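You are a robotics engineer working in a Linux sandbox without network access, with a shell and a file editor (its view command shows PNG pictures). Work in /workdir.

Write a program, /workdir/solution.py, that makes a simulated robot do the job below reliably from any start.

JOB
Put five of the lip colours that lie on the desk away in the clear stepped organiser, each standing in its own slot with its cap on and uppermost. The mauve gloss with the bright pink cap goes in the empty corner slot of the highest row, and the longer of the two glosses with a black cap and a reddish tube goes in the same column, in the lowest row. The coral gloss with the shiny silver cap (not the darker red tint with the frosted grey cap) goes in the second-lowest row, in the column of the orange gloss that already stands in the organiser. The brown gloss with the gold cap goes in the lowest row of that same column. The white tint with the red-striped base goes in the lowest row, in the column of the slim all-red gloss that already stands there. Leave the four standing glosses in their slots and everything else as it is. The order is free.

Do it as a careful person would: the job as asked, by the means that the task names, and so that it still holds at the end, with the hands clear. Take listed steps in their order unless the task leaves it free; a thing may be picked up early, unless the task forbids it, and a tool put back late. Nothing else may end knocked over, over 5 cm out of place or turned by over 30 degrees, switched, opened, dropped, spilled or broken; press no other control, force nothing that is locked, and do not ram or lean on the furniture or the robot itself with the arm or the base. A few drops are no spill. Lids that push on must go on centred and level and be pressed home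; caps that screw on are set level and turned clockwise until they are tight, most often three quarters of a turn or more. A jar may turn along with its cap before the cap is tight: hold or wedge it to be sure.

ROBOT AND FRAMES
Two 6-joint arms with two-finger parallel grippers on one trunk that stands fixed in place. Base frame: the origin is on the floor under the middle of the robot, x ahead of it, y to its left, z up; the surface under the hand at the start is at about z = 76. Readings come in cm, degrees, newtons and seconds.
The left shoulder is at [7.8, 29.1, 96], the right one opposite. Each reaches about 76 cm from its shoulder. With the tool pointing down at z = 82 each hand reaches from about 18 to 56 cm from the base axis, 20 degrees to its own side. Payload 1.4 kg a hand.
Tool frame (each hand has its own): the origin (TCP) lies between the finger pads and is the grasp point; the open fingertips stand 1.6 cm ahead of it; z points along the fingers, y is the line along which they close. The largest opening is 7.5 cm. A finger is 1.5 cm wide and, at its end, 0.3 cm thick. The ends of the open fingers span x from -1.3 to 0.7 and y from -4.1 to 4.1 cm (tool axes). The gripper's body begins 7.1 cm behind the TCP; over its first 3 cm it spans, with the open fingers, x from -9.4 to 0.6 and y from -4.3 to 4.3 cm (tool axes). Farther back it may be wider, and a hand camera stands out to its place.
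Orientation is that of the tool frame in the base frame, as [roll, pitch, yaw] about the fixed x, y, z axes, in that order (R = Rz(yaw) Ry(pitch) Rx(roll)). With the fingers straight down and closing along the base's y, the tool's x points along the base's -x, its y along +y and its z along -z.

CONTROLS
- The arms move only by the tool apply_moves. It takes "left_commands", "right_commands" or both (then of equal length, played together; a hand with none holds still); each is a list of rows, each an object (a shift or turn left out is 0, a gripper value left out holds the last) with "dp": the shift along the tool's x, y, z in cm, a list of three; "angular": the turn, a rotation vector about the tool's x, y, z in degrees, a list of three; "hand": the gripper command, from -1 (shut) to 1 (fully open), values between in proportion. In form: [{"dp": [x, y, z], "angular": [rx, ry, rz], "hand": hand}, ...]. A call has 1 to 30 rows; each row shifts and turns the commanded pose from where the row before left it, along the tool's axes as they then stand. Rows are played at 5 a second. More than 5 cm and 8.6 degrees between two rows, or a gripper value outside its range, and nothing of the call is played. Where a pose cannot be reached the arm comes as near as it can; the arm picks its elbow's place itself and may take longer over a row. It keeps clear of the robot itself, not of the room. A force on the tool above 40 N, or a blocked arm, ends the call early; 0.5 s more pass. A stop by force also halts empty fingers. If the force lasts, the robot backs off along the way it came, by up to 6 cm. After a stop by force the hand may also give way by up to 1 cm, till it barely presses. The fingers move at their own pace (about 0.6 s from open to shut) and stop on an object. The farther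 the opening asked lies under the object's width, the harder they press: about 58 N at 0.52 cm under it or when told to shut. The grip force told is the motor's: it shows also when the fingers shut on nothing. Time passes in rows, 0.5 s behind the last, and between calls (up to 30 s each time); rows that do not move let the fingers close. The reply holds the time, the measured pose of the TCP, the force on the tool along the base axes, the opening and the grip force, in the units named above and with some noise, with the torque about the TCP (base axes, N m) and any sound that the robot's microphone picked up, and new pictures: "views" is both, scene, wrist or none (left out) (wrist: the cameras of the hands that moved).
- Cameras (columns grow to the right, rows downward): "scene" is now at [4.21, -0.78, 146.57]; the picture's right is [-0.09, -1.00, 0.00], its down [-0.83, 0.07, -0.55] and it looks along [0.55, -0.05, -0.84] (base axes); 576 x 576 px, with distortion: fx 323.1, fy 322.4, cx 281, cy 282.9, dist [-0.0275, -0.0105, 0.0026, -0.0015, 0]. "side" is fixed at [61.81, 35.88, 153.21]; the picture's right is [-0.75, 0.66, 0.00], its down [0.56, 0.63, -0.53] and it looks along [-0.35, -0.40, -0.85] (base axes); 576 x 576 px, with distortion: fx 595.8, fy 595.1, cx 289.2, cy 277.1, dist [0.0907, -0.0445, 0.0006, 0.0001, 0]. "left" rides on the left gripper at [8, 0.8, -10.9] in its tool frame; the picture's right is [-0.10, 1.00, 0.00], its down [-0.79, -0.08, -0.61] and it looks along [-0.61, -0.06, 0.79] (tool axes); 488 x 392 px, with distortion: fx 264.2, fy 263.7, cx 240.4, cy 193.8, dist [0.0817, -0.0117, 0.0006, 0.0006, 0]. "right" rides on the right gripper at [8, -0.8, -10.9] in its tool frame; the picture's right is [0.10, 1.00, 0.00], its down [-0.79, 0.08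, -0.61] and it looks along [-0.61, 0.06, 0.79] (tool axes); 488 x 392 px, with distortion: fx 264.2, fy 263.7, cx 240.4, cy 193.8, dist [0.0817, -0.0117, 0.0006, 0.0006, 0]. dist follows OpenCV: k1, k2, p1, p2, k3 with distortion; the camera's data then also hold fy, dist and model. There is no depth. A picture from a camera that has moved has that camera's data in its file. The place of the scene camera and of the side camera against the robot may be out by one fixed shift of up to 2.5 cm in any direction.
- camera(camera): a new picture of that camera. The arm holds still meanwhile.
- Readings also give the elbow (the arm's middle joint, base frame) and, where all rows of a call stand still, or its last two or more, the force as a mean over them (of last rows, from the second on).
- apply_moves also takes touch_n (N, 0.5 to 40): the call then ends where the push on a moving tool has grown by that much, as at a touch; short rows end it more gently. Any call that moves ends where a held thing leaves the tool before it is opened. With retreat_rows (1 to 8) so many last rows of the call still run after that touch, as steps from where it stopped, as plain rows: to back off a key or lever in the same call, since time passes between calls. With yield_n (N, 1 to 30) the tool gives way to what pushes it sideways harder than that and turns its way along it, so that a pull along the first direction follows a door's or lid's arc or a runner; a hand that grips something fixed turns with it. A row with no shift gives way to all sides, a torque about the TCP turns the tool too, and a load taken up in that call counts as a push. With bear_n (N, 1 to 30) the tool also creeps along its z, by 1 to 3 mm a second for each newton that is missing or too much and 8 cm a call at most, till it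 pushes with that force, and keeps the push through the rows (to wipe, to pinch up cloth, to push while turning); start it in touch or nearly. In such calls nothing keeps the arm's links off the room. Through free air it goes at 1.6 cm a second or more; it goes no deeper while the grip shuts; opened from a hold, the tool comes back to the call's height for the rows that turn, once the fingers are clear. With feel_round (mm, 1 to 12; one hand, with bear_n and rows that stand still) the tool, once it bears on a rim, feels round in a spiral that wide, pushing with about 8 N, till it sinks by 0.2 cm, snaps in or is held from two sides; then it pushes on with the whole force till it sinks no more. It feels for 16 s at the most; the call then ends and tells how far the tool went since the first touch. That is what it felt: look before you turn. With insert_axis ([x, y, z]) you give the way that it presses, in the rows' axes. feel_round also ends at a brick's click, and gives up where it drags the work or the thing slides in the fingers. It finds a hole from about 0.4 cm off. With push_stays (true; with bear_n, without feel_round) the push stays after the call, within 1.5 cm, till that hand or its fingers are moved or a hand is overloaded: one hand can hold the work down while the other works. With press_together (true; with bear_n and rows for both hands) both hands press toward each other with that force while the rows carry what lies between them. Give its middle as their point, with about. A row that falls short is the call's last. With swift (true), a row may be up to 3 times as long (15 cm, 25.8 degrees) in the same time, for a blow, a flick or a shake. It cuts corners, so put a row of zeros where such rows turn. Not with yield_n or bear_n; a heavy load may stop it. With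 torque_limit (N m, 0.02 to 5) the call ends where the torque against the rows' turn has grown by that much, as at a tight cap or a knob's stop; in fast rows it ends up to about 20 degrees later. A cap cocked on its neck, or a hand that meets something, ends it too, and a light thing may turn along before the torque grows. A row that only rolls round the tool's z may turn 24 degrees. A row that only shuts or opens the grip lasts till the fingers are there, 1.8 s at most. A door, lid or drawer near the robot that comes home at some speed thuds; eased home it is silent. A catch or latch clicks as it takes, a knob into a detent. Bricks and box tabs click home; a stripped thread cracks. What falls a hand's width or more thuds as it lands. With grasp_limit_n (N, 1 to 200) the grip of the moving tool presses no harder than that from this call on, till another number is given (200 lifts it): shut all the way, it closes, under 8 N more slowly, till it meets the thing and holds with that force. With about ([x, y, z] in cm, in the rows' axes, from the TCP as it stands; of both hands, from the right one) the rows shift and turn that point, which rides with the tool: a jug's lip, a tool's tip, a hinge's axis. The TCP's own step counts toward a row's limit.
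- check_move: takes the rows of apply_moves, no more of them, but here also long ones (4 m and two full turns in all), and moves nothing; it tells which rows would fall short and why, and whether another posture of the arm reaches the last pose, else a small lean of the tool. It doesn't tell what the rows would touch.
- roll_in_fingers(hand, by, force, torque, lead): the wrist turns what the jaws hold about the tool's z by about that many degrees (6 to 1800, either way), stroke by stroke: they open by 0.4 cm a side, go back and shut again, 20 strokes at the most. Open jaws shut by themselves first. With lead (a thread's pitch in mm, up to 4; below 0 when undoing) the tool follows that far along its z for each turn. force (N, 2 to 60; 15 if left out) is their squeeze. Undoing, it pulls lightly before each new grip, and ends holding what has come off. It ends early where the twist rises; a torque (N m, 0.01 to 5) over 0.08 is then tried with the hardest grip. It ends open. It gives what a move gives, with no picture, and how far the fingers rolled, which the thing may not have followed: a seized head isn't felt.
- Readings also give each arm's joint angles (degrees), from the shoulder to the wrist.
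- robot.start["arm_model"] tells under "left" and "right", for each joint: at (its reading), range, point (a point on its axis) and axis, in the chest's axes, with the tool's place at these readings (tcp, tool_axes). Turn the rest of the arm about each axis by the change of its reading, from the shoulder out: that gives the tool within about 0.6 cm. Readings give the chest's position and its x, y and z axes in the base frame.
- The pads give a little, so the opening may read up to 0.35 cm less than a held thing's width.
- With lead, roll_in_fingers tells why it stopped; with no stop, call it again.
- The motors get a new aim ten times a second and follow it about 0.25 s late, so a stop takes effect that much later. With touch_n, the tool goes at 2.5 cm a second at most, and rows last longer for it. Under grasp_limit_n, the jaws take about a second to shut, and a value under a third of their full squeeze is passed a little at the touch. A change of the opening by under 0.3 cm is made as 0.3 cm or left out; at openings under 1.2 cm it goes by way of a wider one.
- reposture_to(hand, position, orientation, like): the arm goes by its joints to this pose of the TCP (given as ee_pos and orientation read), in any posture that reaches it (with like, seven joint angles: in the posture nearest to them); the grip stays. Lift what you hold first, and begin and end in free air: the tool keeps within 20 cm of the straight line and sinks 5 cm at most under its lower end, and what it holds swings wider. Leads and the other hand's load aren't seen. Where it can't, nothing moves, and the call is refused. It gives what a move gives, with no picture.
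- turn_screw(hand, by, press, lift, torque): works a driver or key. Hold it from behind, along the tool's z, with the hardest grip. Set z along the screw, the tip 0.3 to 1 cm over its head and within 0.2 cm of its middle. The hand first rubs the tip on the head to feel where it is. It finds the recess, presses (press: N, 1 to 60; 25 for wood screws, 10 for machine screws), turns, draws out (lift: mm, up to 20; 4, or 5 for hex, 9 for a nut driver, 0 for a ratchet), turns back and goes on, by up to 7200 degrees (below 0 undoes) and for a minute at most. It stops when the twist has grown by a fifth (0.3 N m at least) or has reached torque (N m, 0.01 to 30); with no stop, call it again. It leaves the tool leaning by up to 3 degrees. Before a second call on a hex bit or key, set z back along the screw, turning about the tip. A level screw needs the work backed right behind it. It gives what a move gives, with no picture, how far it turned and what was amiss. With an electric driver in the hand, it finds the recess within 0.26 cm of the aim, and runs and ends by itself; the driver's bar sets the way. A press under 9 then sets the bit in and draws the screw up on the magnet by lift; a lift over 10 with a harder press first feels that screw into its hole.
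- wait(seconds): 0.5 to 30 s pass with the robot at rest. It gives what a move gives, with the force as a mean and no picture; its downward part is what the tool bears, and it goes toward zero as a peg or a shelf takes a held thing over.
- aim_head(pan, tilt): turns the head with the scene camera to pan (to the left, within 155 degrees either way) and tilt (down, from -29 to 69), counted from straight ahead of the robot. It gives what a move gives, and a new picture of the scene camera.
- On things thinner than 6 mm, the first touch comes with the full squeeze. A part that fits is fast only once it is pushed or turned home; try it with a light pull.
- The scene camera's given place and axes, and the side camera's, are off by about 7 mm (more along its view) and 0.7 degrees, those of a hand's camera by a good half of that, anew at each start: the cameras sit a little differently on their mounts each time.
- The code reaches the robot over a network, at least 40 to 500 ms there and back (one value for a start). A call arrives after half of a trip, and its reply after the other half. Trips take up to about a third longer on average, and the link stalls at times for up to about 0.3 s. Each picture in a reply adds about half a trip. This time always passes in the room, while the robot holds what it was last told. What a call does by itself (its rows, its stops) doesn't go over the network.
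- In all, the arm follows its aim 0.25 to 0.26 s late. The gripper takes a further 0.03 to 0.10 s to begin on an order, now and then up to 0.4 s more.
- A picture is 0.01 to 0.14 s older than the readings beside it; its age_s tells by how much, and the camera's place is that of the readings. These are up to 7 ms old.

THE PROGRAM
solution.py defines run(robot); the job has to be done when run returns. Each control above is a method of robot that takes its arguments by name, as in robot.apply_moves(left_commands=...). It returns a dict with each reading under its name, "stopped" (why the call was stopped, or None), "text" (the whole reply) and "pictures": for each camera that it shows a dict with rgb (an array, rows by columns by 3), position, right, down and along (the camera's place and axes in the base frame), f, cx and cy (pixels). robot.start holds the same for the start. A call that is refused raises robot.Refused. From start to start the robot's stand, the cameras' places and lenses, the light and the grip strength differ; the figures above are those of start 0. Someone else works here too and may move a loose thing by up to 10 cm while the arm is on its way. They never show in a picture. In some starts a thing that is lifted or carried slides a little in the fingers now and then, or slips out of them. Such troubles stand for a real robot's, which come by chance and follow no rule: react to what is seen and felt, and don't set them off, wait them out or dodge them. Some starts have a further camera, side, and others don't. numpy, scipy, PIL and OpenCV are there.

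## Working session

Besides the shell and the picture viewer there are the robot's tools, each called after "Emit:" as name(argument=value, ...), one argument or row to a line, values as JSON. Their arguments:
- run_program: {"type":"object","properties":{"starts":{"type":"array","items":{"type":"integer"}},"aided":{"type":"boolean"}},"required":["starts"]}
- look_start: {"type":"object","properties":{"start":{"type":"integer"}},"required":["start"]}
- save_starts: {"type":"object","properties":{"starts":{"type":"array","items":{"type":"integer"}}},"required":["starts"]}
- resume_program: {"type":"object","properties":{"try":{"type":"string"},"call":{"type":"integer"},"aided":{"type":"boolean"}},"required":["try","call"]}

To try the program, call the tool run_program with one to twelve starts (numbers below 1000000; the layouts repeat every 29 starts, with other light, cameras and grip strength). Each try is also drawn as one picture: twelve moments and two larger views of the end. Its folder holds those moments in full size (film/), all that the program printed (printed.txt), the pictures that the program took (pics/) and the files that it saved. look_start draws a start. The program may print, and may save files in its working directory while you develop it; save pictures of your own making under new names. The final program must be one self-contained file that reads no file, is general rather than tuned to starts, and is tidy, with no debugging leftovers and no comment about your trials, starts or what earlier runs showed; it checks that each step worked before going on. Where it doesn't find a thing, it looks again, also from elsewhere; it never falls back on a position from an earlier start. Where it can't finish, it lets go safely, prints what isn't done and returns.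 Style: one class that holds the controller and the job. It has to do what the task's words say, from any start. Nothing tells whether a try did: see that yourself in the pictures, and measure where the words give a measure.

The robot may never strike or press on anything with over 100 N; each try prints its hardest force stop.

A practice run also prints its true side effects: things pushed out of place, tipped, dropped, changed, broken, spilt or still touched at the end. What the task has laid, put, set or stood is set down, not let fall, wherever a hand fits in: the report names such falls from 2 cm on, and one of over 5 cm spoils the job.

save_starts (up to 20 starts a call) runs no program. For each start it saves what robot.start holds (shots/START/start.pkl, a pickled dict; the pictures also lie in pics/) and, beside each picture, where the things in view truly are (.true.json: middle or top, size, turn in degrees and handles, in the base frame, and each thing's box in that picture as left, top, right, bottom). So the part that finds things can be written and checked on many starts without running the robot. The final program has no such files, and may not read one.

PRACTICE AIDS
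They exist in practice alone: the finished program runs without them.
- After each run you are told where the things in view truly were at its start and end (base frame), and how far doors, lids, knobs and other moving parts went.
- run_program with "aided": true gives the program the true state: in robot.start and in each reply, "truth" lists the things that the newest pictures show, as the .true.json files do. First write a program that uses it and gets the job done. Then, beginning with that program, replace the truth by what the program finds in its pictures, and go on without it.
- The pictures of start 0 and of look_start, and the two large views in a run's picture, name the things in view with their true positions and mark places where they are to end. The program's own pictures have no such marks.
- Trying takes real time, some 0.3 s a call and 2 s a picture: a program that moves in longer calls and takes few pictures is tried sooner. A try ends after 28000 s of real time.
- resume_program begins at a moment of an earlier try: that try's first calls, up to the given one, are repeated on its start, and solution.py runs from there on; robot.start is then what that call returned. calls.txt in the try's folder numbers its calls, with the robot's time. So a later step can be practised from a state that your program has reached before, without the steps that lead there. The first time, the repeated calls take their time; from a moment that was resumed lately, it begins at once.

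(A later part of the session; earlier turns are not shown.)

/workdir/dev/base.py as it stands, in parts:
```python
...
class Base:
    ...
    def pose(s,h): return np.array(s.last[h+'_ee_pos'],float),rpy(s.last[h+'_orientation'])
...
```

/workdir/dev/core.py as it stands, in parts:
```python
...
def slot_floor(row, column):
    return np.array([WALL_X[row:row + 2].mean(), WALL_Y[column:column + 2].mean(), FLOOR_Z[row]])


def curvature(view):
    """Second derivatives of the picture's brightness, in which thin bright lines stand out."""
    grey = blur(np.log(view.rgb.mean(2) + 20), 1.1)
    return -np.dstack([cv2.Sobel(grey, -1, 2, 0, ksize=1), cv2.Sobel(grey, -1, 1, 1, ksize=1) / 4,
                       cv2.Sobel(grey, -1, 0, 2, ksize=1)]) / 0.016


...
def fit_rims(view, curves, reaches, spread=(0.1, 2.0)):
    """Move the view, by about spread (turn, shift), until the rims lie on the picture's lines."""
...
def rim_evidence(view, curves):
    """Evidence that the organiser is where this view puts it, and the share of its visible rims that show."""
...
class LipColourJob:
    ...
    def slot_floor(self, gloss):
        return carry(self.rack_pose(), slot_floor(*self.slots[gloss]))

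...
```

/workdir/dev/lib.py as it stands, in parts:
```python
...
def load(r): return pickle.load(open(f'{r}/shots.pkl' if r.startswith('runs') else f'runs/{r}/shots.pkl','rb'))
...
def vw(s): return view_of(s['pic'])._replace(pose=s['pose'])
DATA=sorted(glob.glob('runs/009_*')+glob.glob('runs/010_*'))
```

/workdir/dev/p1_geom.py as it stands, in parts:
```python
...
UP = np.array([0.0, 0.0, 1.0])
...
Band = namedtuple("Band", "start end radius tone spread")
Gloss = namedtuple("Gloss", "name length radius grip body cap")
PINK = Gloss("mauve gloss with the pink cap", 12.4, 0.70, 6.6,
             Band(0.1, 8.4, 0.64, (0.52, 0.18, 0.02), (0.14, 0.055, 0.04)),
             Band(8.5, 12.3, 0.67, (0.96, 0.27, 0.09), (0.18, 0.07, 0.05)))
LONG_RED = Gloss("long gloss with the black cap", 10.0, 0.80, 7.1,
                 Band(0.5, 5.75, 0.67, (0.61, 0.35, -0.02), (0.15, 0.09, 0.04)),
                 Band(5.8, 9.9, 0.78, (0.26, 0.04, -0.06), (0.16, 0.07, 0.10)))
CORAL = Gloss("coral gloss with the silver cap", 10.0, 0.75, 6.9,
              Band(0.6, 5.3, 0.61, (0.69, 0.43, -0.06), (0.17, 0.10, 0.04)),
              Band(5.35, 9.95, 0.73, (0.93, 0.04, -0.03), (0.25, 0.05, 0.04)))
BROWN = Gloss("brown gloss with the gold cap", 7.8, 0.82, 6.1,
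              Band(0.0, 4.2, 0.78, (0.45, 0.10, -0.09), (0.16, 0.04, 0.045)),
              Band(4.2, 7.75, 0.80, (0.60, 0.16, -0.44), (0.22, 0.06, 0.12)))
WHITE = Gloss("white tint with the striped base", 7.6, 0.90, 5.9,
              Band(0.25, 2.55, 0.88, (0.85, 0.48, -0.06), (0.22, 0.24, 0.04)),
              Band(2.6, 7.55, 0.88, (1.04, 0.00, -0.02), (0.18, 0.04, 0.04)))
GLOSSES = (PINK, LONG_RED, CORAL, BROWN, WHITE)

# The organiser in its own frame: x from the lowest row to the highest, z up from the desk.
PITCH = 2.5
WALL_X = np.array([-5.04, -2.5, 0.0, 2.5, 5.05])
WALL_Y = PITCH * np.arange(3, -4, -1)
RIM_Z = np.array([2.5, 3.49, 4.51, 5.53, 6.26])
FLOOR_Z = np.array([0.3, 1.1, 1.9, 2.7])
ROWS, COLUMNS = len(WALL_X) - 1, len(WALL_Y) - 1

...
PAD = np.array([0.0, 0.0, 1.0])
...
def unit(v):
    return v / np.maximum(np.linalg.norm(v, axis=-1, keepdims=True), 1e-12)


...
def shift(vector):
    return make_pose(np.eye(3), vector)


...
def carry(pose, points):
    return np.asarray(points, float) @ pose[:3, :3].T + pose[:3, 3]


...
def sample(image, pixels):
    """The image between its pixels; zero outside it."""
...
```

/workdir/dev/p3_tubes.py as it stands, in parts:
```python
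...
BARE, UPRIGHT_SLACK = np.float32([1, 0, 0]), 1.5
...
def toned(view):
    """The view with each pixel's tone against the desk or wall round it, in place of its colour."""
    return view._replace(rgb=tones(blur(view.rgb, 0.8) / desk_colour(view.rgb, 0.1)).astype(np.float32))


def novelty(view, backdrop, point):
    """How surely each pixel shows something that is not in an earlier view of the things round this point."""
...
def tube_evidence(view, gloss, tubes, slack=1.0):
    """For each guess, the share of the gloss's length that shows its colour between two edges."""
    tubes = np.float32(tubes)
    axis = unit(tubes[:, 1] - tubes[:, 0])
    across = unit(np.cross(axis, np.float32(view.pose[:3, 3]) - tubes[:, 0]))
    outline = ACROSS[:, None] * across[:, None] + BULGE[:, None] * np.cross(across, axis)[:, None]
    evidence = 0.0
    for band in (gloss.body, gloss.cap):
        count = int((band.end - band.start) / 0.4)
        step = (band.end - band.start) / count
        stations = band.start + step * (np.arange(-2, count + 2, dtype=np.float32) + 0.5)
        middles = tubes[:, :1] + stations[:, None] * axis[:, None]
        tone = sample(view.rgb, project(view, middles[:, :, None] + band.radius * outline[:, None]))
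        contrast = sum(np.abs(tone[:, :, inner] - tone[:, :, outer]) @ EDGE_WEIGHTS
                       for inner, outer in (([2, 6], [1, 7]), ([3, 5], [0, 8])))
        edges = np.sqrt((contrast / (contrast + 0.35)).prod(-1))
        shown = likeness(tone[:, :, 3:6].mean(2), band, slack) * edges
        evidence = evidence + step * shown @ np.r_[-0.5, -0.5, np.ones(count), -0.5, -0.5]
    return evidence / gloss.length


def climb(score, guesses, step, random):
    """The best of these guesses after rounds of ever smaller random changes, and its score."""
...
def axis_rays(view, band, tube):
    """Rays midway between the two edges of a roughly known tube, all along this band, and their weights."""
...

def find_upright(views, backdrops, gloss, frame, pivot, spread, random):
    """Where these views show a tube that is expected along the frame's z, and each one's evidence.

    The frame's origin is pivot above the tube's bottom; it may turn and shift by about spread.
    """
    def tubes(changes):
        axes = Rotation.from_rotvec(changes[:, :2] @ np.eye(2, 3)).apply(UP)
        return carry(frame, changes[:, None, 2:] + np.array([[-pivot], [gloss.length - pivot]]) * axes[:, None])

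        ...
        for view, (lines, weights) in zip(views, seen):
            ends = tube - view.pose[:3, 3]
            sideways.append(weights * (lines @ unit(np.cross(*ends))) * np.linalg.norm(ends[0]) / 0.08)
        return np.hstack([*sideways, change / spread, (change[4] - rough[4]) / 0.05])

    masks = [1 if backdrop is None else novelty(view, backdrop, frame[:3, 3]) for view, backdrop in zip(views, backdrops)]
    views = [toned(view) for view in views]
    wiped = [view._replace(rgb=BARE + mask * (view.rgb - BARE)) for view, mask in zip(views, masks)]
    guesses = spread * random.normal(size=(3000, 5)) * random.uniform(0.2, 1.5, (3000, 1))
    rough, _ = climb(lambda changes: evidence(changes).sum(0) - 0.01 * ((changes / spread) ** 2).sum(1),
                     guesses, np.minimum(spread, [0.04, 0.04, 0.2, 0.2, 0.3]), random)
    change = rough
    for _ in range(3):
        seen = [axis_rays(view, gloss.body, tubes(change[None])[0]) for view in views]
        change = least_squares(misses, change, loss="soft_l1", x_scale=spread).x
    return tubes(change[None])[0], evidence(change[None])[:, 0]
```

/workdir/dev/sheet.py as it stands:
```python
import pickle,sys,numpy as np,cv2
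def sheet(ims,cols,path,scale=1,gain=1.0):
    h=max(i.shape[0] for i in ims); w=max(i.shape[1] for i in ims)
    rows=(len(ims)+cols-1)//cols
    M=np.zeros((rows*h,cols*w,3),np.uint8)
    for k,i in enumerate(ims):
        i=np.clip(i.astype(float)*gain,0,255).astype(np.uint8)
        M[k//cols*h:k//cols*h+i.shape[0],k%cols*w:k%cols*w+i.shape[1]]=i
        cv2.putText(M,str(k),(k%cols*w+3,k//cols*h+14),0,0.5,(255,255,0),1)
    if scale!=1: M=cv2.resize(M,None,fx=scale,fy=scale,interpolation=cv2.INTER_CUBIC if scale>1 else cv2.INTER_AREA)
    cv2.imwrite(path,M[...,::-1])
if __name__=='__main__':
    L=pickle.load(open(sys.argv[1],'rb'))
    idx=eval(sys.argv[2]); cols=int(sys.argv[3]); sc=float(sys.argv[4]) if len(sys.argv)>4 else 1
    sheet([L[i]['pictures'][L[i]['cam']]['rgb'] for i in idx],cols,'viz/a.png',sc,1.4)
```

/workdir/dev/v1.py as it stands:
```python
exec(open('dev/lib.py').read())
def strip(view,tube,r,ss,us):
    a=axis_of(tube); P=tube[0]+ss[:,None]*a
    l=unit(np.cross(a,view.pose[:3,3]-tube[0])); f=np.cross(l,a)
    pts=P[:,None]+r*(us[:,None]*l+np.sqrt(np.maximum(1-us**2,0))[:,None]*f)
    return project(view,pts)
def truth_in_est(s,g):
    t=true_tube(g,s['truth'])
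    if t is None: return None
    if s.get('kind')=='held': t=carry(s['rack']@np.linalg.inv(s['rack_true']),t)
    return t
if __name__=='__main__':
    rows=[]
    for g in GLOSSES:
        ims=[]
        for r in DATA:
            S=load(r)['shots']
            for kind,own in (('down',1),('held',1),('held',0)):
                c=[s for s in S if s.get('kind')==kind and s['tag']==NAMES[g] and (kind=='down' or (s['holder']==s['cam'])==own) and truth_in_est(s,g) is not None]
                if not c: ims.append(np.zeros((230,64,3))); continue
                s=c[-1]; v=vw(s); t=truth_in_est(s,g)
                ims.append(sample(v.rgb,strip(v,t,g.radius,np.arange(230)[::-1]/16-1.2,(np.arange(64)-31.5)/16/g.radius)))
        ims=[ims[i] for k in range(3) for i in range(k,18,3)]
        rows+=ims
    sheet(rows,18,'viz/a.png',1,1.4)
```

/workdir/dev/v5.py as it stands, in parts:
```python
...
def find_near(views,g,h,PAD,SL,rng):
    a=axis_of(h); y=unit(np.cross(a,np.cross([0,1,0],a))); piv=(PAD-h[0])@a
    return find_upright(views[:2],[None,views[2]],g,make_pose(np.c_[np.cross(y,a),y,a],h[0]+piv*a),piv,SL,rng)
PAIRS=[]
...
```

View /workdir/viz/a.png

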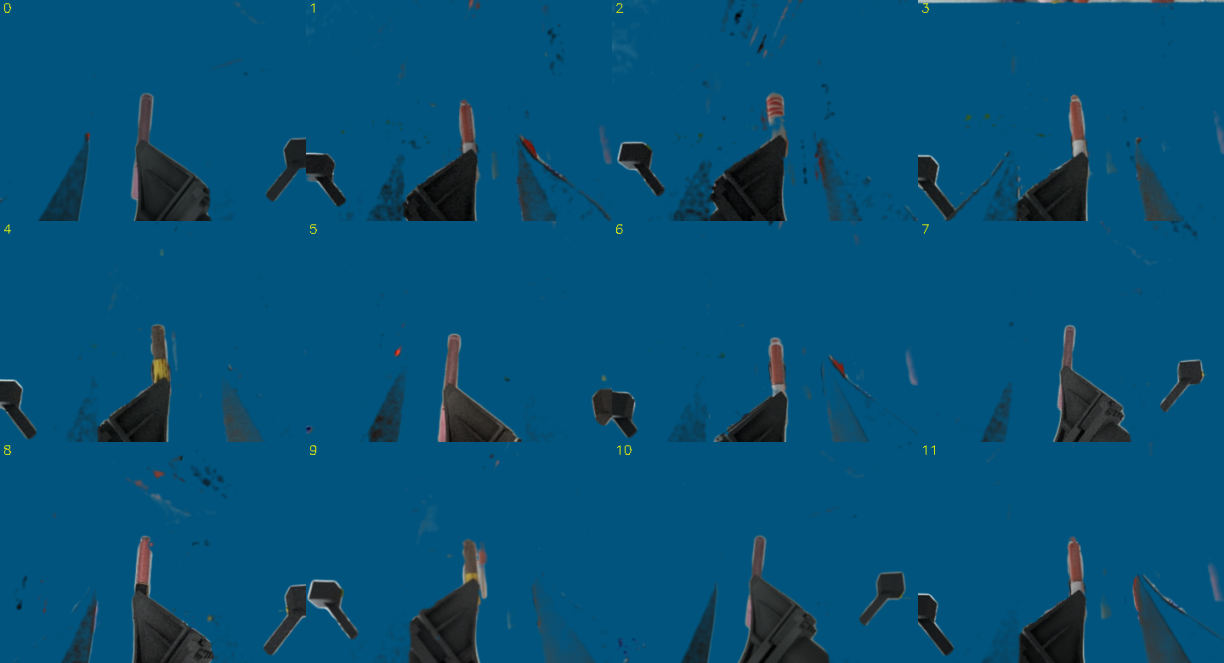

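```bash
cd /workdir && python - <<'E'
s=open('/workdir/dev/p3_tubes.py').read()
s=s.replace("np.r_[-0.5, -0.5, np.ones(count), -0.5, -0.5]","np.r_[-0.7, -1, 2, 1.7, np.ones(count - 4), 1.7, 2, -1, -0.7]").replace("return evidence / gloss.length","return evidence / (gloss.length + 2.7)")
s=s.replace("guesses = spread * random.normal(size=(3000, 5)) * random.uniform(0.2, 1.5, (3000, 1))","guesses = spread * random.uniform(-2.5, 2.5, (5000, 5)) * (random.random((5000, 5)) < 0.65)").replace("- 0.01 * (","- 0.004 * (")
open('/workdir/dev/p3_tubes.py','w').write(s)
E
python dev/v5.py 0 0 & python dev/v5.py 0 1 > /tmp/o2; wait; cat /tmp/o2
sed -i 's/tubes(change\[None\])\[0\]) for view in views\]/tubes(change[None])[0]) for view in wiped]/' dev/p3_tubes.py;  python dev/v5.py 0 0 & python dev/v5.py 0 1 > /tmp/o2; wait; cat /tmp/o2
```

```text
009_start3 15 mauve False [0.27 0.42] mid [-0.17 -0.2   0.03] bottom [-0.22 -0.27  0.03] tilt [0.6 1. ] 0.8s
009_start3 70 white True [0.37 0.34] mid [-0.14 -0.04  0.13] bottom [-0.24 -0.08  0.13] tilt [3.1 1.2] 0.5s
010_start1 15 mauve False [0.35 0.34] mid [-0.05 -0.09 -0.08] bottom [-0.04 -0.23 -0.08] tilt [-0.1  1.7] 0.7s
010_start2 15 mauve False [0.34 0.36] mid [-0.17 -0.12  0.1 ] bottom [-0.25 -0.15  0.1 ] tilt [0.9 0.3] 0.8s
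mean [-0.04 -0.03 -0.03 -0.01 -0.03 -0.03 -0.57 -0.05  0.48  0.45] 
std  [0.05 0.04 0.1  0.08 0.08 0.1  1.26 1.18 0.14 0.09] 
max  [0.15 0.12 0.2  0.24 0.18 0.2  3.25 2.95 0.73 0.63] 
min e [0.32 0.3 ]
009_start0 50 brown True [0.71 0.51] mid [-0.05 -0.04 -0.09] bottom [ 0.13 -0.04 -0.08] tilt [-4.  -0.2] 0.6s
009_start0 59 white True [0.36 0.35] mid [-0.06 -0.01 -0.04] bottom [-0.3  -0.14 -0.02] tilt [7.4 4.1] 0.6s
009_start3 15 mauve False [0.26 0.31] mid [-0.21 -0.25 -1.23] bottom [-0.19 -0.25 -1.23] tilt [-0.3  0. ] 0.7s
009_start3 39 coral False [0.34 0.01] mid [2.79 1.2  1.28] bottom [4.11 1.75 1.62] tilt [-23.6  -9.9] 0.6s
009_start3 70 white True [0.37 0.36] mid [-0.15 -0.05 -0.04] bottom [-0.4  -0.16 -0.02] tilt [7.8 3.5] 0.5s
010_start1 15 mauve False [0.35 0.35] mid [-0.03 -0.1  -0.1 ] bottom [-0.06 -0.22 -0.1 ] tilt [0.3 1.6] 0.8s
010_start2 15 mauve False [0.34 0.36] mid [-0.16 -0.12  0.16] bottom [-0.25 -0.14  0.16] tilt [1.1 0.3] 1.0s
010_start2 61 white True [0.46 0.35] mid [-0.04 -0.12 -0.11] bottom [ 0.1  -0.21 -0.11] tilt [-4.4  2.8] 0.6s
010_start4 62 white True [0.39 0.01] mid [-1.54 -1.05  0.35] bottom [-1.58 -1.14  0.35] tilt [1.2 2.7] 0.6s
010_start7 61 white True [0.43 0.37] mid [ 0.   -0.04 -0.01] bottom [-0.13 -0.07 -0.  ] tilt [4. 1.] 0.7s
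mean [-0.08 -0.05 -0.02 -0.05 -0.05 -0.02 -0.31  0.12  0.47  0.44] 
std  [0.22 0.15 0.11 0.24 0.18 0.11 2.25 1.41 0.13 0.1 ] 
max  [1.54 1.05 0.35 1.58 1.14 0.35 7.79 4.09 0.72 0.62] 
min e [0.32 0.01]
009_start0 59 white True [0.37 0.28] mid [-0.02  0.02  0.19] bottom [-0.14 -0.04  0.2 ] tilt [3.5 1.9] 0.6s
009_start3 15 mauve False [0.27 0.41] mid [-0.17 -0.19  0.03] bottom [-0.18 -0.28  0.03] tilt [0.2 1.1] 1.1s
009_start3 61 brown True [0.73 0.62] mid [-0.03  0.01 -0.08] bottom [ 0.15 -0.07 -0.07] tilt [-3.9  1.9] 0.9s
010_start1 15 mauve False [0.35 0.34] mid [-0.06 -0.09 -0.08] bottom [-0.03 -0.23 -0.08] tilt [-0.3  1.8] 1.1s
010_start2 15 mauve False [0.34 0.36] mid [-0.16 -0.12  0.1 ] bottom [-0.25 -0.15  0.11] tilt [1.  0.3] 0.8s
010_start4 62 white True [0.35 0.34] mid [ 0.02 -0.04  0.06] bottom [0.2  0.01 0.08] tilt [-5.6 -1.7] 0.5s
mean [-0.04 -0.03 -0.03 -0.01 -0.03 -0.03 -0.48 -0.07  0.48  0.45] 
std  [0.04 0.04 0.1  0.09 0.08 0.1  1.54 1.17 0.14 0.09] 
max  [0.15 0.13 0.2  0.2  0.19 0.2  5.61 2.38 0.73 0.62] 
min e [0.32 0.28]
009_start0 59 white True [0.36 0.35] mid [-0.02  0.02 -0.02] bottom [-0.2  -0.08 -0.01] tilt [5.6 3.1] 0.8s
009_start3 15 mauve False [0.26 0.3 ] mid [-0.21 -0.25 -1.24] bottom [-0.14 -0.27 -1.24] tilt [-0.9  0.2] 1.0s
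009_start3 39 coral False [0.36 0.  ] mid [2.3  0.99 1.08] bottom [3.23 1.38 1.25] tilt [-16.7  -7. ] 0.7s
009_start3 70 white True [0.38 0.37] mid [-0.1  -0.02  0.02] bottom [-0.23 -0.07  0.03] tilt [4.  1.4] 0.6s
010_start1 15 mauve False [0.35 0.34] mid [-0.04 -0.09 -0.09] bottom [-0.05 -0.23 -0.1 ] tilt [0.1 1.7] 0.8s
010_start2 15 mauve False [0.34 0.36] mid [-0.16 -0.12  0.16] bottom [-0.25 -0.15  0.16] tilt [1.2 0.3] 1.0s
010_start2 61 white True [0.46 0.37] mid [-0.01 -0.12 -0.08] bottom [ 0.11 -0.2  -0.08] tilt [-3.6  2.5] 0.5s
010_start4 62 white True [0.38 0.01] mid [-1.46 -1.    0.38] bottom [-1.41 -1.02  0.39] tilt [-1.7  0.6] 0.6s
010_start4 64 white True [0.29 0.3 ] mid [-0.03  0.04  0.1 ] bottom [-0.2  -0.02  0.11] tilt [5.2 1.7] 0.5s
010_start7 61 white True [0.43 0.38] mid [ 0.   -0.04 -0.02] bottom [-0.14 -0.07 -0.02] tilt [4.4 0.8] 0.5s
mean [-0.07 -0.05 -0.02 -0.05 -0.05 -0.02 -0.28  0.03  0.47  0.44] 
std  [0.21 0.14 0.12 0.22 0.16 0.12 1.96 1.21 0.13 0.1 ] 
max  [1.46 1.   0.38 1.41 1.02 0.39 5.65 3.07 0.73 0.61] 
min e [0.29 0.01]
```

```bash
cd /workdir && python - <<'E'
s=open('/workdir/dev/p3_tubes.py').read()
s=s[:s.index('def find_upright')]+'''def isolated(view, backdrop, point):
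    """The toned view with all that an earlier one shows too wiped away."""
    return view._replace(rgb=BARE + novelty(view, backdrop, point) * (toned(view).rgb - BARE))


def find_upright(views, gloss, frame, pivot, spread, random):
    """Where these toned views show a tube that is expected along the frame's z, and each one's evidence.

    The frame's origin is pivot above the tube's bottom; it may turn (x, y) and shift by about spread.
    """
    def tubes(changes):
        axes = Rotation.from_rotvec(changes[:, :2] @ np.eye(2, 3)).apply(UP)
        return carry(frame, changes[:, None, 2:] + np.array([[-pivot], [gloss.length - pivot]]) * axes[:, None])

    def evidence(changes):
        return np.array([tube_evidence(view, gloss, tubes(changes), UPRIGHT_SLACK) for view in views])

    def score(changes):
        return np.sqrt(np.maximum(evidence(changes), 0)).sum(0) - 0.004 * ((changes / spread) ** 2).sum(1)

    def misses(change):
        tube, sideways = tubes(change[None])[0], []
        for view, (lines, weights) in zip(views, seen):
            ends = tube - view.pose[:3, 3]
            sideways.append(weights * (lines @ unit(np.cross(*ends))) * np.linalg.norm(ends[0]) / 0.08)
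        return np.hstack([*sideways, change / spread, (change[4] - rough[4]) / 0.05])

    guesses = spread * random.uniform(-2.5, 2.5, (5000, 5)) * (random.random((5000, 5)) < 0.65)
    change = rough = climb(score, guesses, np.minimum(spread, [0.04, 0.04, 0.2, 0.2, 0.4]), random)[0]
    for _ in range(3):
        seen = [axis_rays(view, gloss.body, tubes(change[None])[0]) for view in views]
        change = least_squares(misses, change, loss="soft_l1", x_scale=spread).x
    return tubes(change[None])[0], evidence(change[None])[:, 0]
'''
open('/workdir/dev/p3_tubes.py','w').write(s)
s=open('/workdir/dev/v5.py').read()
s=s.replace("find_upright(views[:2],[None,views[2]],g","find_upright([toned(views[0]),isolated(views[1],views[2],PAD)],g")
open('/workdir/dev/v5.py','w').write(s)
E
python dev/v5.py 0 0 & python dev/v5.py 0 1 > /tmp/o2; wait; cat /tmp/o2
```

```text
009_start3 15 mauve False [0.29 0.39] mid [-0.18 -0.2  -0.06] bottom [-0.18 -0.28 -0.06] tilt [0.1 1. ] 1.1s
009_start3 61 brown True [0.73 0.62] mid [-0.03  0.01 -0.08] bottom [ 0.15 -0.07 -0.07] tilt [-3.9  1.8] 0.8s
010_start1 15 mauve False [0.35 0.34] mid [-0.06 -0.09 -0.07] bottom [-0.03 -0.23 -0.08] tilt [-0.3  1.8] 1.1s
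010_start2 15 mauve False [0.34 0.36] mid [-0.16 -0.12  0.1 ] bottom [-0.25 -0.15  0.1 ] tilt [1.  0.3] 1.3s
010_start4 62 white True [0.35 0.34] mid [ 0.02 -0.04  0.06] bottom [0.2  0.01 0.09] tilt [-5.6 -1.7] 0.9s
mean [-0.04 -0.03 -0.03 -0.01 -0.03 -0.03 -0.48 -0.07  0.48  0.45] 
std  [0.04 0.04 0.1  0.09 0.08 0.1  1.53 1.17 0.14 0.09] 
max  [0.15 0.13 0.2  0.2  0.19 0.2  5.57 2.39 0.73 0.62] 
min e [0.32 0.28]
009_start0 59 white True [0.36 0.35] mid [-0.02  0.02 -0.01] bottom [-0.21 -0.08  0.  ] tilt [5.7 3.1] 1.0s
009_start3 15 mauve False [0.29 0.36] mid [-0.19 -0.22 -0.24] bottom [-0.17 -0.28 -0.24] tilt [-0.3  0.8] 1.1s
009_start3 70 white True [0.38 0.37] mid [-0.1  -0.02  0.01] bottom [-0.23 -0.07  0.02] tilt [4.  1.4] 0.9s
010_start1 15 mauve False [0.35 0.34] mid [-0.04 -0.09 -0.08] bottom [-0.05 -0.23 -0.09] tilt [0.1 1.7] 0.8s
010_start2 15 mauve False [0.33 0.36] mid [-0.16 -0.12  0.17] bottom [-0.25 -0.15  0.17] tilt [1.2 0.3] 0.8s
010_start2 61 white True [0.46 0.37] mid [-0.01 -0.12 -0.08] bottom [ 0.11 -0.2  -0.09] tilt [-3.7  2.5] 0.6s
010_start4 62 white True [0.22 0.01] mid [-1.57 -1.1   2.71] bottom [-2.14 -1.47  2.77] tilt [17.5 11.7] 0.9s
010_start4 64 white True [0.34 0.33] mid [-0.04  0.03 -0.07] bottom [-0.2  -0.02 -0.07] tilt [5.1 1.6] 0.9s
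010_start7 61 white True [0.43 0.38] mid [ 0.01 -0.04 -0.02] bottom [-0.14 -0.07 -0.02] tilt [4.4 0.8] 0.8s
mean [-0.07 -0.05  0.03 -0.06 -0.06  0.03  0.11  0.25  0.47  0.44] 
std  [0.22 0.16 0.4  0.31 0.22 0.41 3.19 2.05 0.13 0.1 ] 
max  [ 1.57  1.1   2.71  2.14  1.47  2.77 17.54 11.71  0.72  0.6 ] 
min e [0.22 0.01]
```

```bash
cd /workdir
python - <<'E'
s=open('/workdir/dev/p3_tubes.py').read()
s=s.replace("return np.hstack([*sideways, change / spread, (change[4] - rough[4]) / 0.05])","return np.hstack([*sideways, change / usual, (change[4] - rough[4]) / 0.05])")
s=s.replace("    change = rough = climb(score, guesses, np.minimum(spread, [0.04, 0.04, 0.2, 0.2, 0.4]), random)[0]","    usual = np.minimum(spread, [0.035, 0.035, 0.25, 0.25, 0.4])\n    change = rough = climb(score, guesses, usual, random)[0]")
open('/workdir/dev/p3_tubes.py','w').write(s)
E
cat > /tmp/l.py <<'E'
exec(open('dev/v1.py').read().split("if __name__")[0])
ims=[]
for col in (5,3,4,2):
    A=[]
    for r in DATA:
        S=load(r)['shots']
        for s in S[3:9]:
            v=vw(s); v=v._replace(pose=np.linalg.inv(s['rack'])@v.pose); t=slot_floor(3,col)+np.outer([0,10],UP)
            px=strip(v,t,.8,np.arange(230)/16-1.2,(np.arange(64)-31.5)/16/.8)
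            A.append(sample(toned(v).rgb,px))
            if r==DATA[0] and s is S[3] or r==DATA[1] and s is S[7]: ims.append(sample(v.rgb,px)[::-1]*1.4)
    A=np.array(A)
    for h in range(0,13): X=A[:,int((h+1.2)*16):int((h+2.2)*16),[28,32,35]].mean(2).reshape(-1,3); print(col,h,np.median(X,0),X.std(0)) if col in (5,3) else 0
    m=np.median(A,0)[::-1]; l=m[...,0]; G=l-(m[...,1]+m[...,2])*(l+.3)/3
    ims.append(np.dstack([G+m[...,1]*(l+.3),G,G+m[...,2]*(l+.3)])*170)
ims=[cv2.resize(i.astype(np.float32),None,fx=1.5,fy=2,interpolation=cv2.INTER_CUBIC) for i in ims]
for im in ims:
    for c in range(14): cv2.line(im,(0,int(459.5-(c+1.2)*32)),(12 if c%5 else 24,int(459.5-(c+1.2)*32)),(255,255,0),1)
sheet(ims,12,'viz/a.png',1,1)
for r in DATA:
    S=load(r)['shots']; out=[]
    for i,s in enumerate(S):
        if s.get('kind')!='survey': continue
        v=vw(s); v=v._replace(pose=np.linalg.inv(s['rack'])@v.pose); c=curvature(v)
        f=fit_rims(v,c,(4,3,2,2),(0.015,0.3)); e=rim_evidence(f,c)
        steps=[(PITCH*i,PITCH*j,i) for i in (-1,0,1) for j in (-1,0,1) if i or j]
        E=[rim_evidence(fit_rims(f._replace(pose=shift(st)@f.pose),c,(3,2,2)),c)[0] for st in steps]
        out.append(f"{i}:{e[0]*100:.0f}/{e[1]*100:.0f}|{max(E)*100:.0f}")
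    print(r,' '.join(out))
E
python /tmp/l.py; python dev/v5.py 0 0 | tail -4
```

```text
5 0 [ 0.83  0.1  -0.06] [0.09 0.06 0.03]
5 1 [ 0.75  0.16 -0.09] [0.09 0.05 0.03]
5 2 [ 0.74  0.2  -0.11] [0.08 0.05 0.03]
5 3 [ 0.67  0.26 -0.16] [0.07 0.02 0.01]
5 4 [ 0.67  0.27 -0.16] [0.07 0.02 0.01]
5 5 [ 0.69  0.26 -0.16] [0.09 0.04 0.03]
5 6 [ 0.66  0.23 -0.13] [0.1  0.05 0.03]
5 7 [ 0.63  0.19 -0.11] [0.12 0.05 0.04]
5 8 [ 0.69  0.17 -0.19] [0.19 0.06 0.07]
5 9 [ 0.67  0.16 -0.18] [0.2  0.06 0.08]
5 10 [ 0.65  0.16 -0.17] [0.21 0.07 0.09]
5 11 [ 0.65  0.15 -0.17] [0.22 0.08 0.09]
5 12 [0.54 0.01 0.01] [0.28 0.04 0.06]
3 0 [ 0.66  0.19 -0.  ] [0.13 0.11 0.01]
3 1 [ 0.48  0.37 -0.  ] [0.15 0.14 0.01]
3 2 [ 0.55  0.32 -0.01] [0.15 0.12 0.01]
3 3 [ 0.41  0.49 -0.01] [0.06 0.07 0.01]
3 4 [ 0.42  0.49 -0.01] [0.06 0.07 0.01]
3 5 [ 0.39  0.51 -0.  ] [0.04 0.08 0.01]
3 6 [ 0.42  0.37 -0.01] [0.09 0.08 0.01]
3 7 [ 0.37  0.46 -0.01] [0.05 0.18 0.03]
3 8 [ 0.45  1.03 -0.11] [0.02 0.08 0.01]
3 9 [ 0.47  1.04 -0.12] [0.03 0.11 0.02]
3 10 [ 0.49  1.05 -0.12] [0.05 0.12 0.02]
3 11 [ 0.56  0.98 -0.1 ] [0.09 0.29 0.06]
3 12 [ 0.82 -0.    0.02] [0.19 0.14 0.06]
runs/009_start0 9:39/74|29 20:39/77|34 31:36/75|32 42:35/74|31 53:31/70|27
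runs/009_start3 9:39/79|35 20:39/80|37 33:34/80|35 50:38/84|38 53:39/85|39 64:37/83|36
runs/010_start1 9:31/70|34 20:28/69|35 31:36/78|37 42:38/81|41 53:41/86|38
runs/010_start2 9:35/74|31 22:40/82|32 33:34/80|31 44:35/81|31 55:32/80|37
runs/010_start4 9:38/76|25 20:37/77|29 31:36/79|27 42:32/74|22 45:33/75|24 56:32/74|28
runs/010_start7 9:37/73|26 20:37/74|24 31:31/70|21 42:30/72|24 53:35/80|28
mean [-0.04 -0.03 -0.03 -0.01 -0.03 -0.03 -0.5  -0.08  0.48  0.45] 
std  [0.04 0.04 0.1  0.08 0.08 0.1  1.23 1.12 0.14 0.09] 
max  [0.14 0.13 0.2  0.16 0.19 0.2  3.54 2.37 0.73 0.62] 
min e [0.32 0.3 ]
```

View /workdir/viz/a.png

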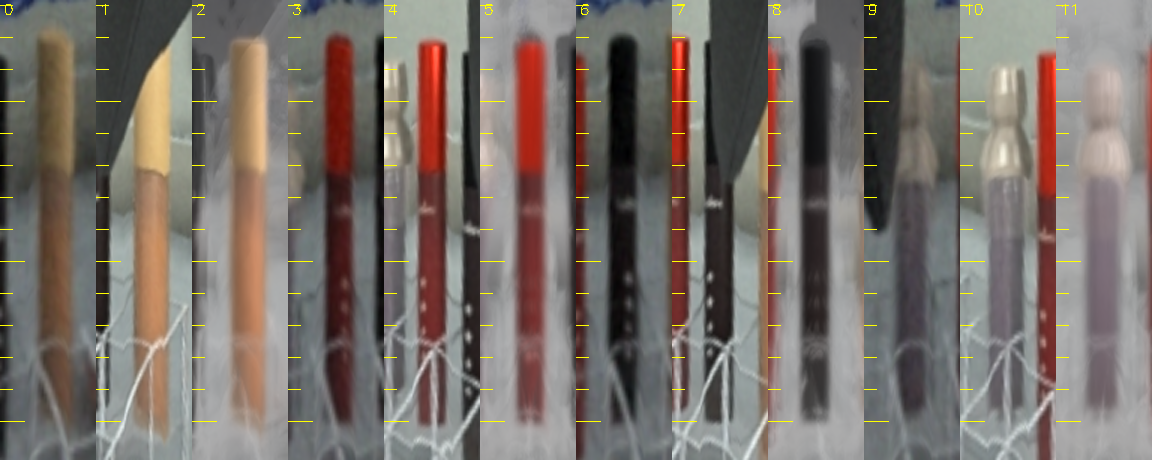

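```bash
cd /workdir && python - <<'E'
s=open('/workdir/dev/p1_geom.py').read()
s=s.replace('''GLOSSES = (PINK, LONG_RED, CORAL, BROWN, WHITE)
''','''GLOSSES = (PINK, LONG_RED, CORAL, BROWN, WHITE)
ORANGE = Gloss("orange gloss", 11.9, 0.75, None,
               Band(0.3, 7.8, 0.70, (0.68, 0.25, -0.15), (0.14, 0.05, 0.04)),
               Band(7.9, 11.9, 0.72, (0.80, 0.18, -0.20), (0.22, 0.05, 0.05)))
ALL_RED = Gloss("slim all-red gloss", 11.8, 0.60, None,
                Band(0.2, 7.7, 0.56, (0.42, 0.48, -0.01), (0.10, 0.10, 0.04)),
                Band(7.8, 11.8, 0.58, (0.48, 1.00, -0.11), (0.12, 0.18, 0.06)))
ANY_TUBE = Gloss("tube", 8.0, 0.70, None, Band(0.5, 4.0, 0.7, (0, 0, 0), (9, 9, 9)), Band(4.0, 8.0, 0.7, (0, 0, 0), (9, 9, 9)))
''')
open('/workdir/dev/p1_geom.py','w').write(s)
s=open('/workdir/dev/p3_tubes.py').read()
s+='''

def standing_evidence(views, gloss, slots):
    """For each slot, the evidence in these toned views of the organiser that the gloss stands in it."""
    ring = [np.zeros(3), *map(heading, np.radians(range(0, 360, 60)))]
    stances = np.array([[0.25 * foot, 0.25 * foot + gloss.length * unit(UP + 0.06 * lean)] for foot in ring for lean in ring])
    return np.array([sum(tube_evidence(view, gloss, slot_floor(*slot) + stances, UPRIGHT_SLACK) for view in views).max()
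                     for slot in slots]) / len(views)
'''
open('/workdir/dev/p3_tubes.py','w').write(s)
E
cat > dev/v7.py <<'E'
exec(open('dev/lib.py').read())
SLOTS=list(np.ndindex(ROWS,COLUMNS))
def rv(s): v=vw(s); return v._replace(pose=np.linalg.inv(s['rack'])@v.pose)
for r in DATA[int(sys.argv[1])::2]:
    S=load(r)['shots']; out=[]
    V=[toned(rv(s)) for s in S[3:9]]
    for g in (ORANGE,ALL_RED):
        e=standing_evidence(V,g,SLOTS); o=np.argsort(-e)[:2]; print(g.name,[(SLOTS[k],round(float(e[k]),2)) for k in o],end=' ')
    print(standing_evidence(V,ANY_TUBE,SLOTS[-6:]))
    for i,s in enumerate(S):
        if ('registered' not in s and s.get('kind')!='survey') or s.get('registered')==False or i<9: continue
        v=rv(s); c=curvature(v); tv=toned(v)
        def merit(f): return rim_evidence(f,c)[0]+0.4*sum(standing_evidence([tv._replace(pose=f.pose)],g,[sl])[0] for g,sl in ((ORANGE,(3,5)),(ALL_RED,(3,3))))
        f=fit_rims(v,c,(3,2,2),(0.015,0.3)); e=merit(f)
        steps=[(PITCH*i,PITCH*j,i) for i in (-1,0,1) for j in (-1,0,1) if i or j]
        E=[merit(fit_rims(f._replace(pose=shift(st)@f.pose),c,(3,2,2))) for st in steps]
        role='S' if s['cam']=='scene' else 'H' if s.get('holder')==s['cam'] else 'O' if s.get('kind')=='held' else 'W' if s['tag'] else 'C'
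        out.append(f"{i}{role}{s['tag'][:2]}:{(e-max(E))*100:.0f}")
    print(r,' '.join(out))
E
python dev/v7.py 0 & python dev/v7.py 1 > /tmp/o2; wait; cat /tmp/o2
```

```text
orange gloss [((3, 5), 0.46), ((2, 5), 0.14)] slim all-red gloss [((3, 3), 0.64), ((2, 3), 0.12)] [0.19 0.24 0.48 0.59 0.53 0.56]
runs/009_start0 9Spi:22 12Wpi:49 15Hpi:16 16Opi:46 17Hpi:20 18Opi:45 20Slo:17 23Wlo:51 26Hlo:27 27Olo:53 28Hlo:30 29Olo:54 31Ssi:17 34Wsi:38 37Hsi:37 38Osi:42 39Hsi:39 40Osi:40 42Sgo:13 45Wgo:45 48Hgo:21 49Ogo:46 50Hgo:18 51Ogo:39 53Sre:12 56Wre:25 59Hre:33 60Ore:32 61Hre:30 62Ore:12
orange gloss [((3, 5), 0.48), ((2, 5), 0.14)] slim all-red gloss [((3, 3), 0.63), ((2, 3), 0.11)] [0.18 0.22 0.48 0.59 0.53 0.57]
runs/010_start1 9Spi:-8 12Wpi:43 16Opi:42 17Hpi:21 18Opi:41 20Slo:-15 23Wlo:53 26Hlo:22 27Olo:54 28Hlo:27 29Olo:53 31Ssi:-9 34Wsi:43 37Hsi:39 38Osi:37 39Hsi:39 40Osi:35 42Sgo:-10 45Wgo:42 48Hgo:24 49Ogo:43 50Hgo:23 51Ogo:38 53Sre:-2 56Wre:-40 60Ore:-48 62Ore:-39 64Ore:-38
orange gloss [((3, 5), 0.52), ((2, 5), 0.15)] slim all-red gloss [((3, 3), 0.61), ((2, 3), 0.11)] [0.18 0.22 0.47 0.59 0.53 0.57]
runs/010_start4 9Spi:24 12Wpi:52 16Opi:53 17Hpi:20 18Opi:51 20Slo:19 23Wlo:51 26Hlo:23 27Olo:48 28Hlo:28 29Olo:48 31Ssi:21 34Wsi:30 37Hsi:39 38Osi:29 39Hsi:42 40Osi:30 42Sgo:18 45Sgo:17 48Wgo:37 51Hgo:26 52Ogo:37 53Hgo:22 54Ogo:34 56Sre:11 59Wre:29 62Hre:36 63Ore:32 64Hre:36 65Ore:30 67Ore:27
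orange gloss [((3, 5), 0.48), ((2, 5), 0.11)] slim all-red gloss [((3, 3), 0.64), ((2, 3), 0.11)] [0.17 0.22 0.47 0.58 0.53 0.57]
runs/009_start3 9Spi:0 12Wpi:57 16Opi:55 17Hpi:13 18Opi:53 20Slo:-2 23Wlo:48 26Hlo:32 28Hlo:34 30Hlo:34 33Ssi:-4 36Wsi:41 40Osi:39 42Osi:42 44Osi:40 46Osi:44 47Hsi:43 48Osi:38 50Sgo:-6 53Sgo:-5 56Wgo:42 59Hgo:40 60Ogo:41 61Hgo:21 62Ogo:38 64Sre:-4 67Wre:33 70Hre:33 71Ore:41 72Hre:27 73Ore:28
orange gloss [((3, 5), 0.53), ((2, 5), 0.15)] slim all-red gloss [((3, 3), 0.64), ((2, 3), 0.12)] [0.19 0.22 0.47 0.58 0.53 0.56]
runs/010_start2 9Spi:9 12Wpi:52 16Opi:52 18Opi:53 20Opi:52 22Slo:15 25Wlo:53 28Hlo:28 29Olo:53 30Hlo:33 31Olo:51 33Ssi:10 36Wsi:47 39Hsi:42 40Osi:47 41Hsi:27 42Osi:45 44Sgo:13 47Wgo:33 50Hgo:22 51Ogo:32 52Hgo:21 53Ogo:30 55Sre:3 58Wre:46 61Hre:21 62Ore:45 63Hre:20 64Ore:37
orange gloss [((3, 5), 0.45), ((2, 5), 0.12)] slim all-red gloss [((3, 3), 0.63), ((2, 3), 0.1)] [0.18 0.22 0.48 0.59 0.53 0.55]
runs/010_start7 9Spi:19 12Wpi:53 16Opi:51 17Hpi:19 18Opi:53 20Slo:18 23Wlo:48 26Hlo:33 27Olo:46 28Hlo:32 29Olo:45 31Ssi:15 34Wsi:41 37Hsi:38 38Osi:37 39Hsi:34 40Osi:39 42Sgo:12 45Wgo:40 48Hgo:20 49Ogo:41 50Hgo:25 51Ogo:41 53Sre:12 56Wre:34 59Hre:20 60Ore:37 61Hre:16 62Ore:34
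```

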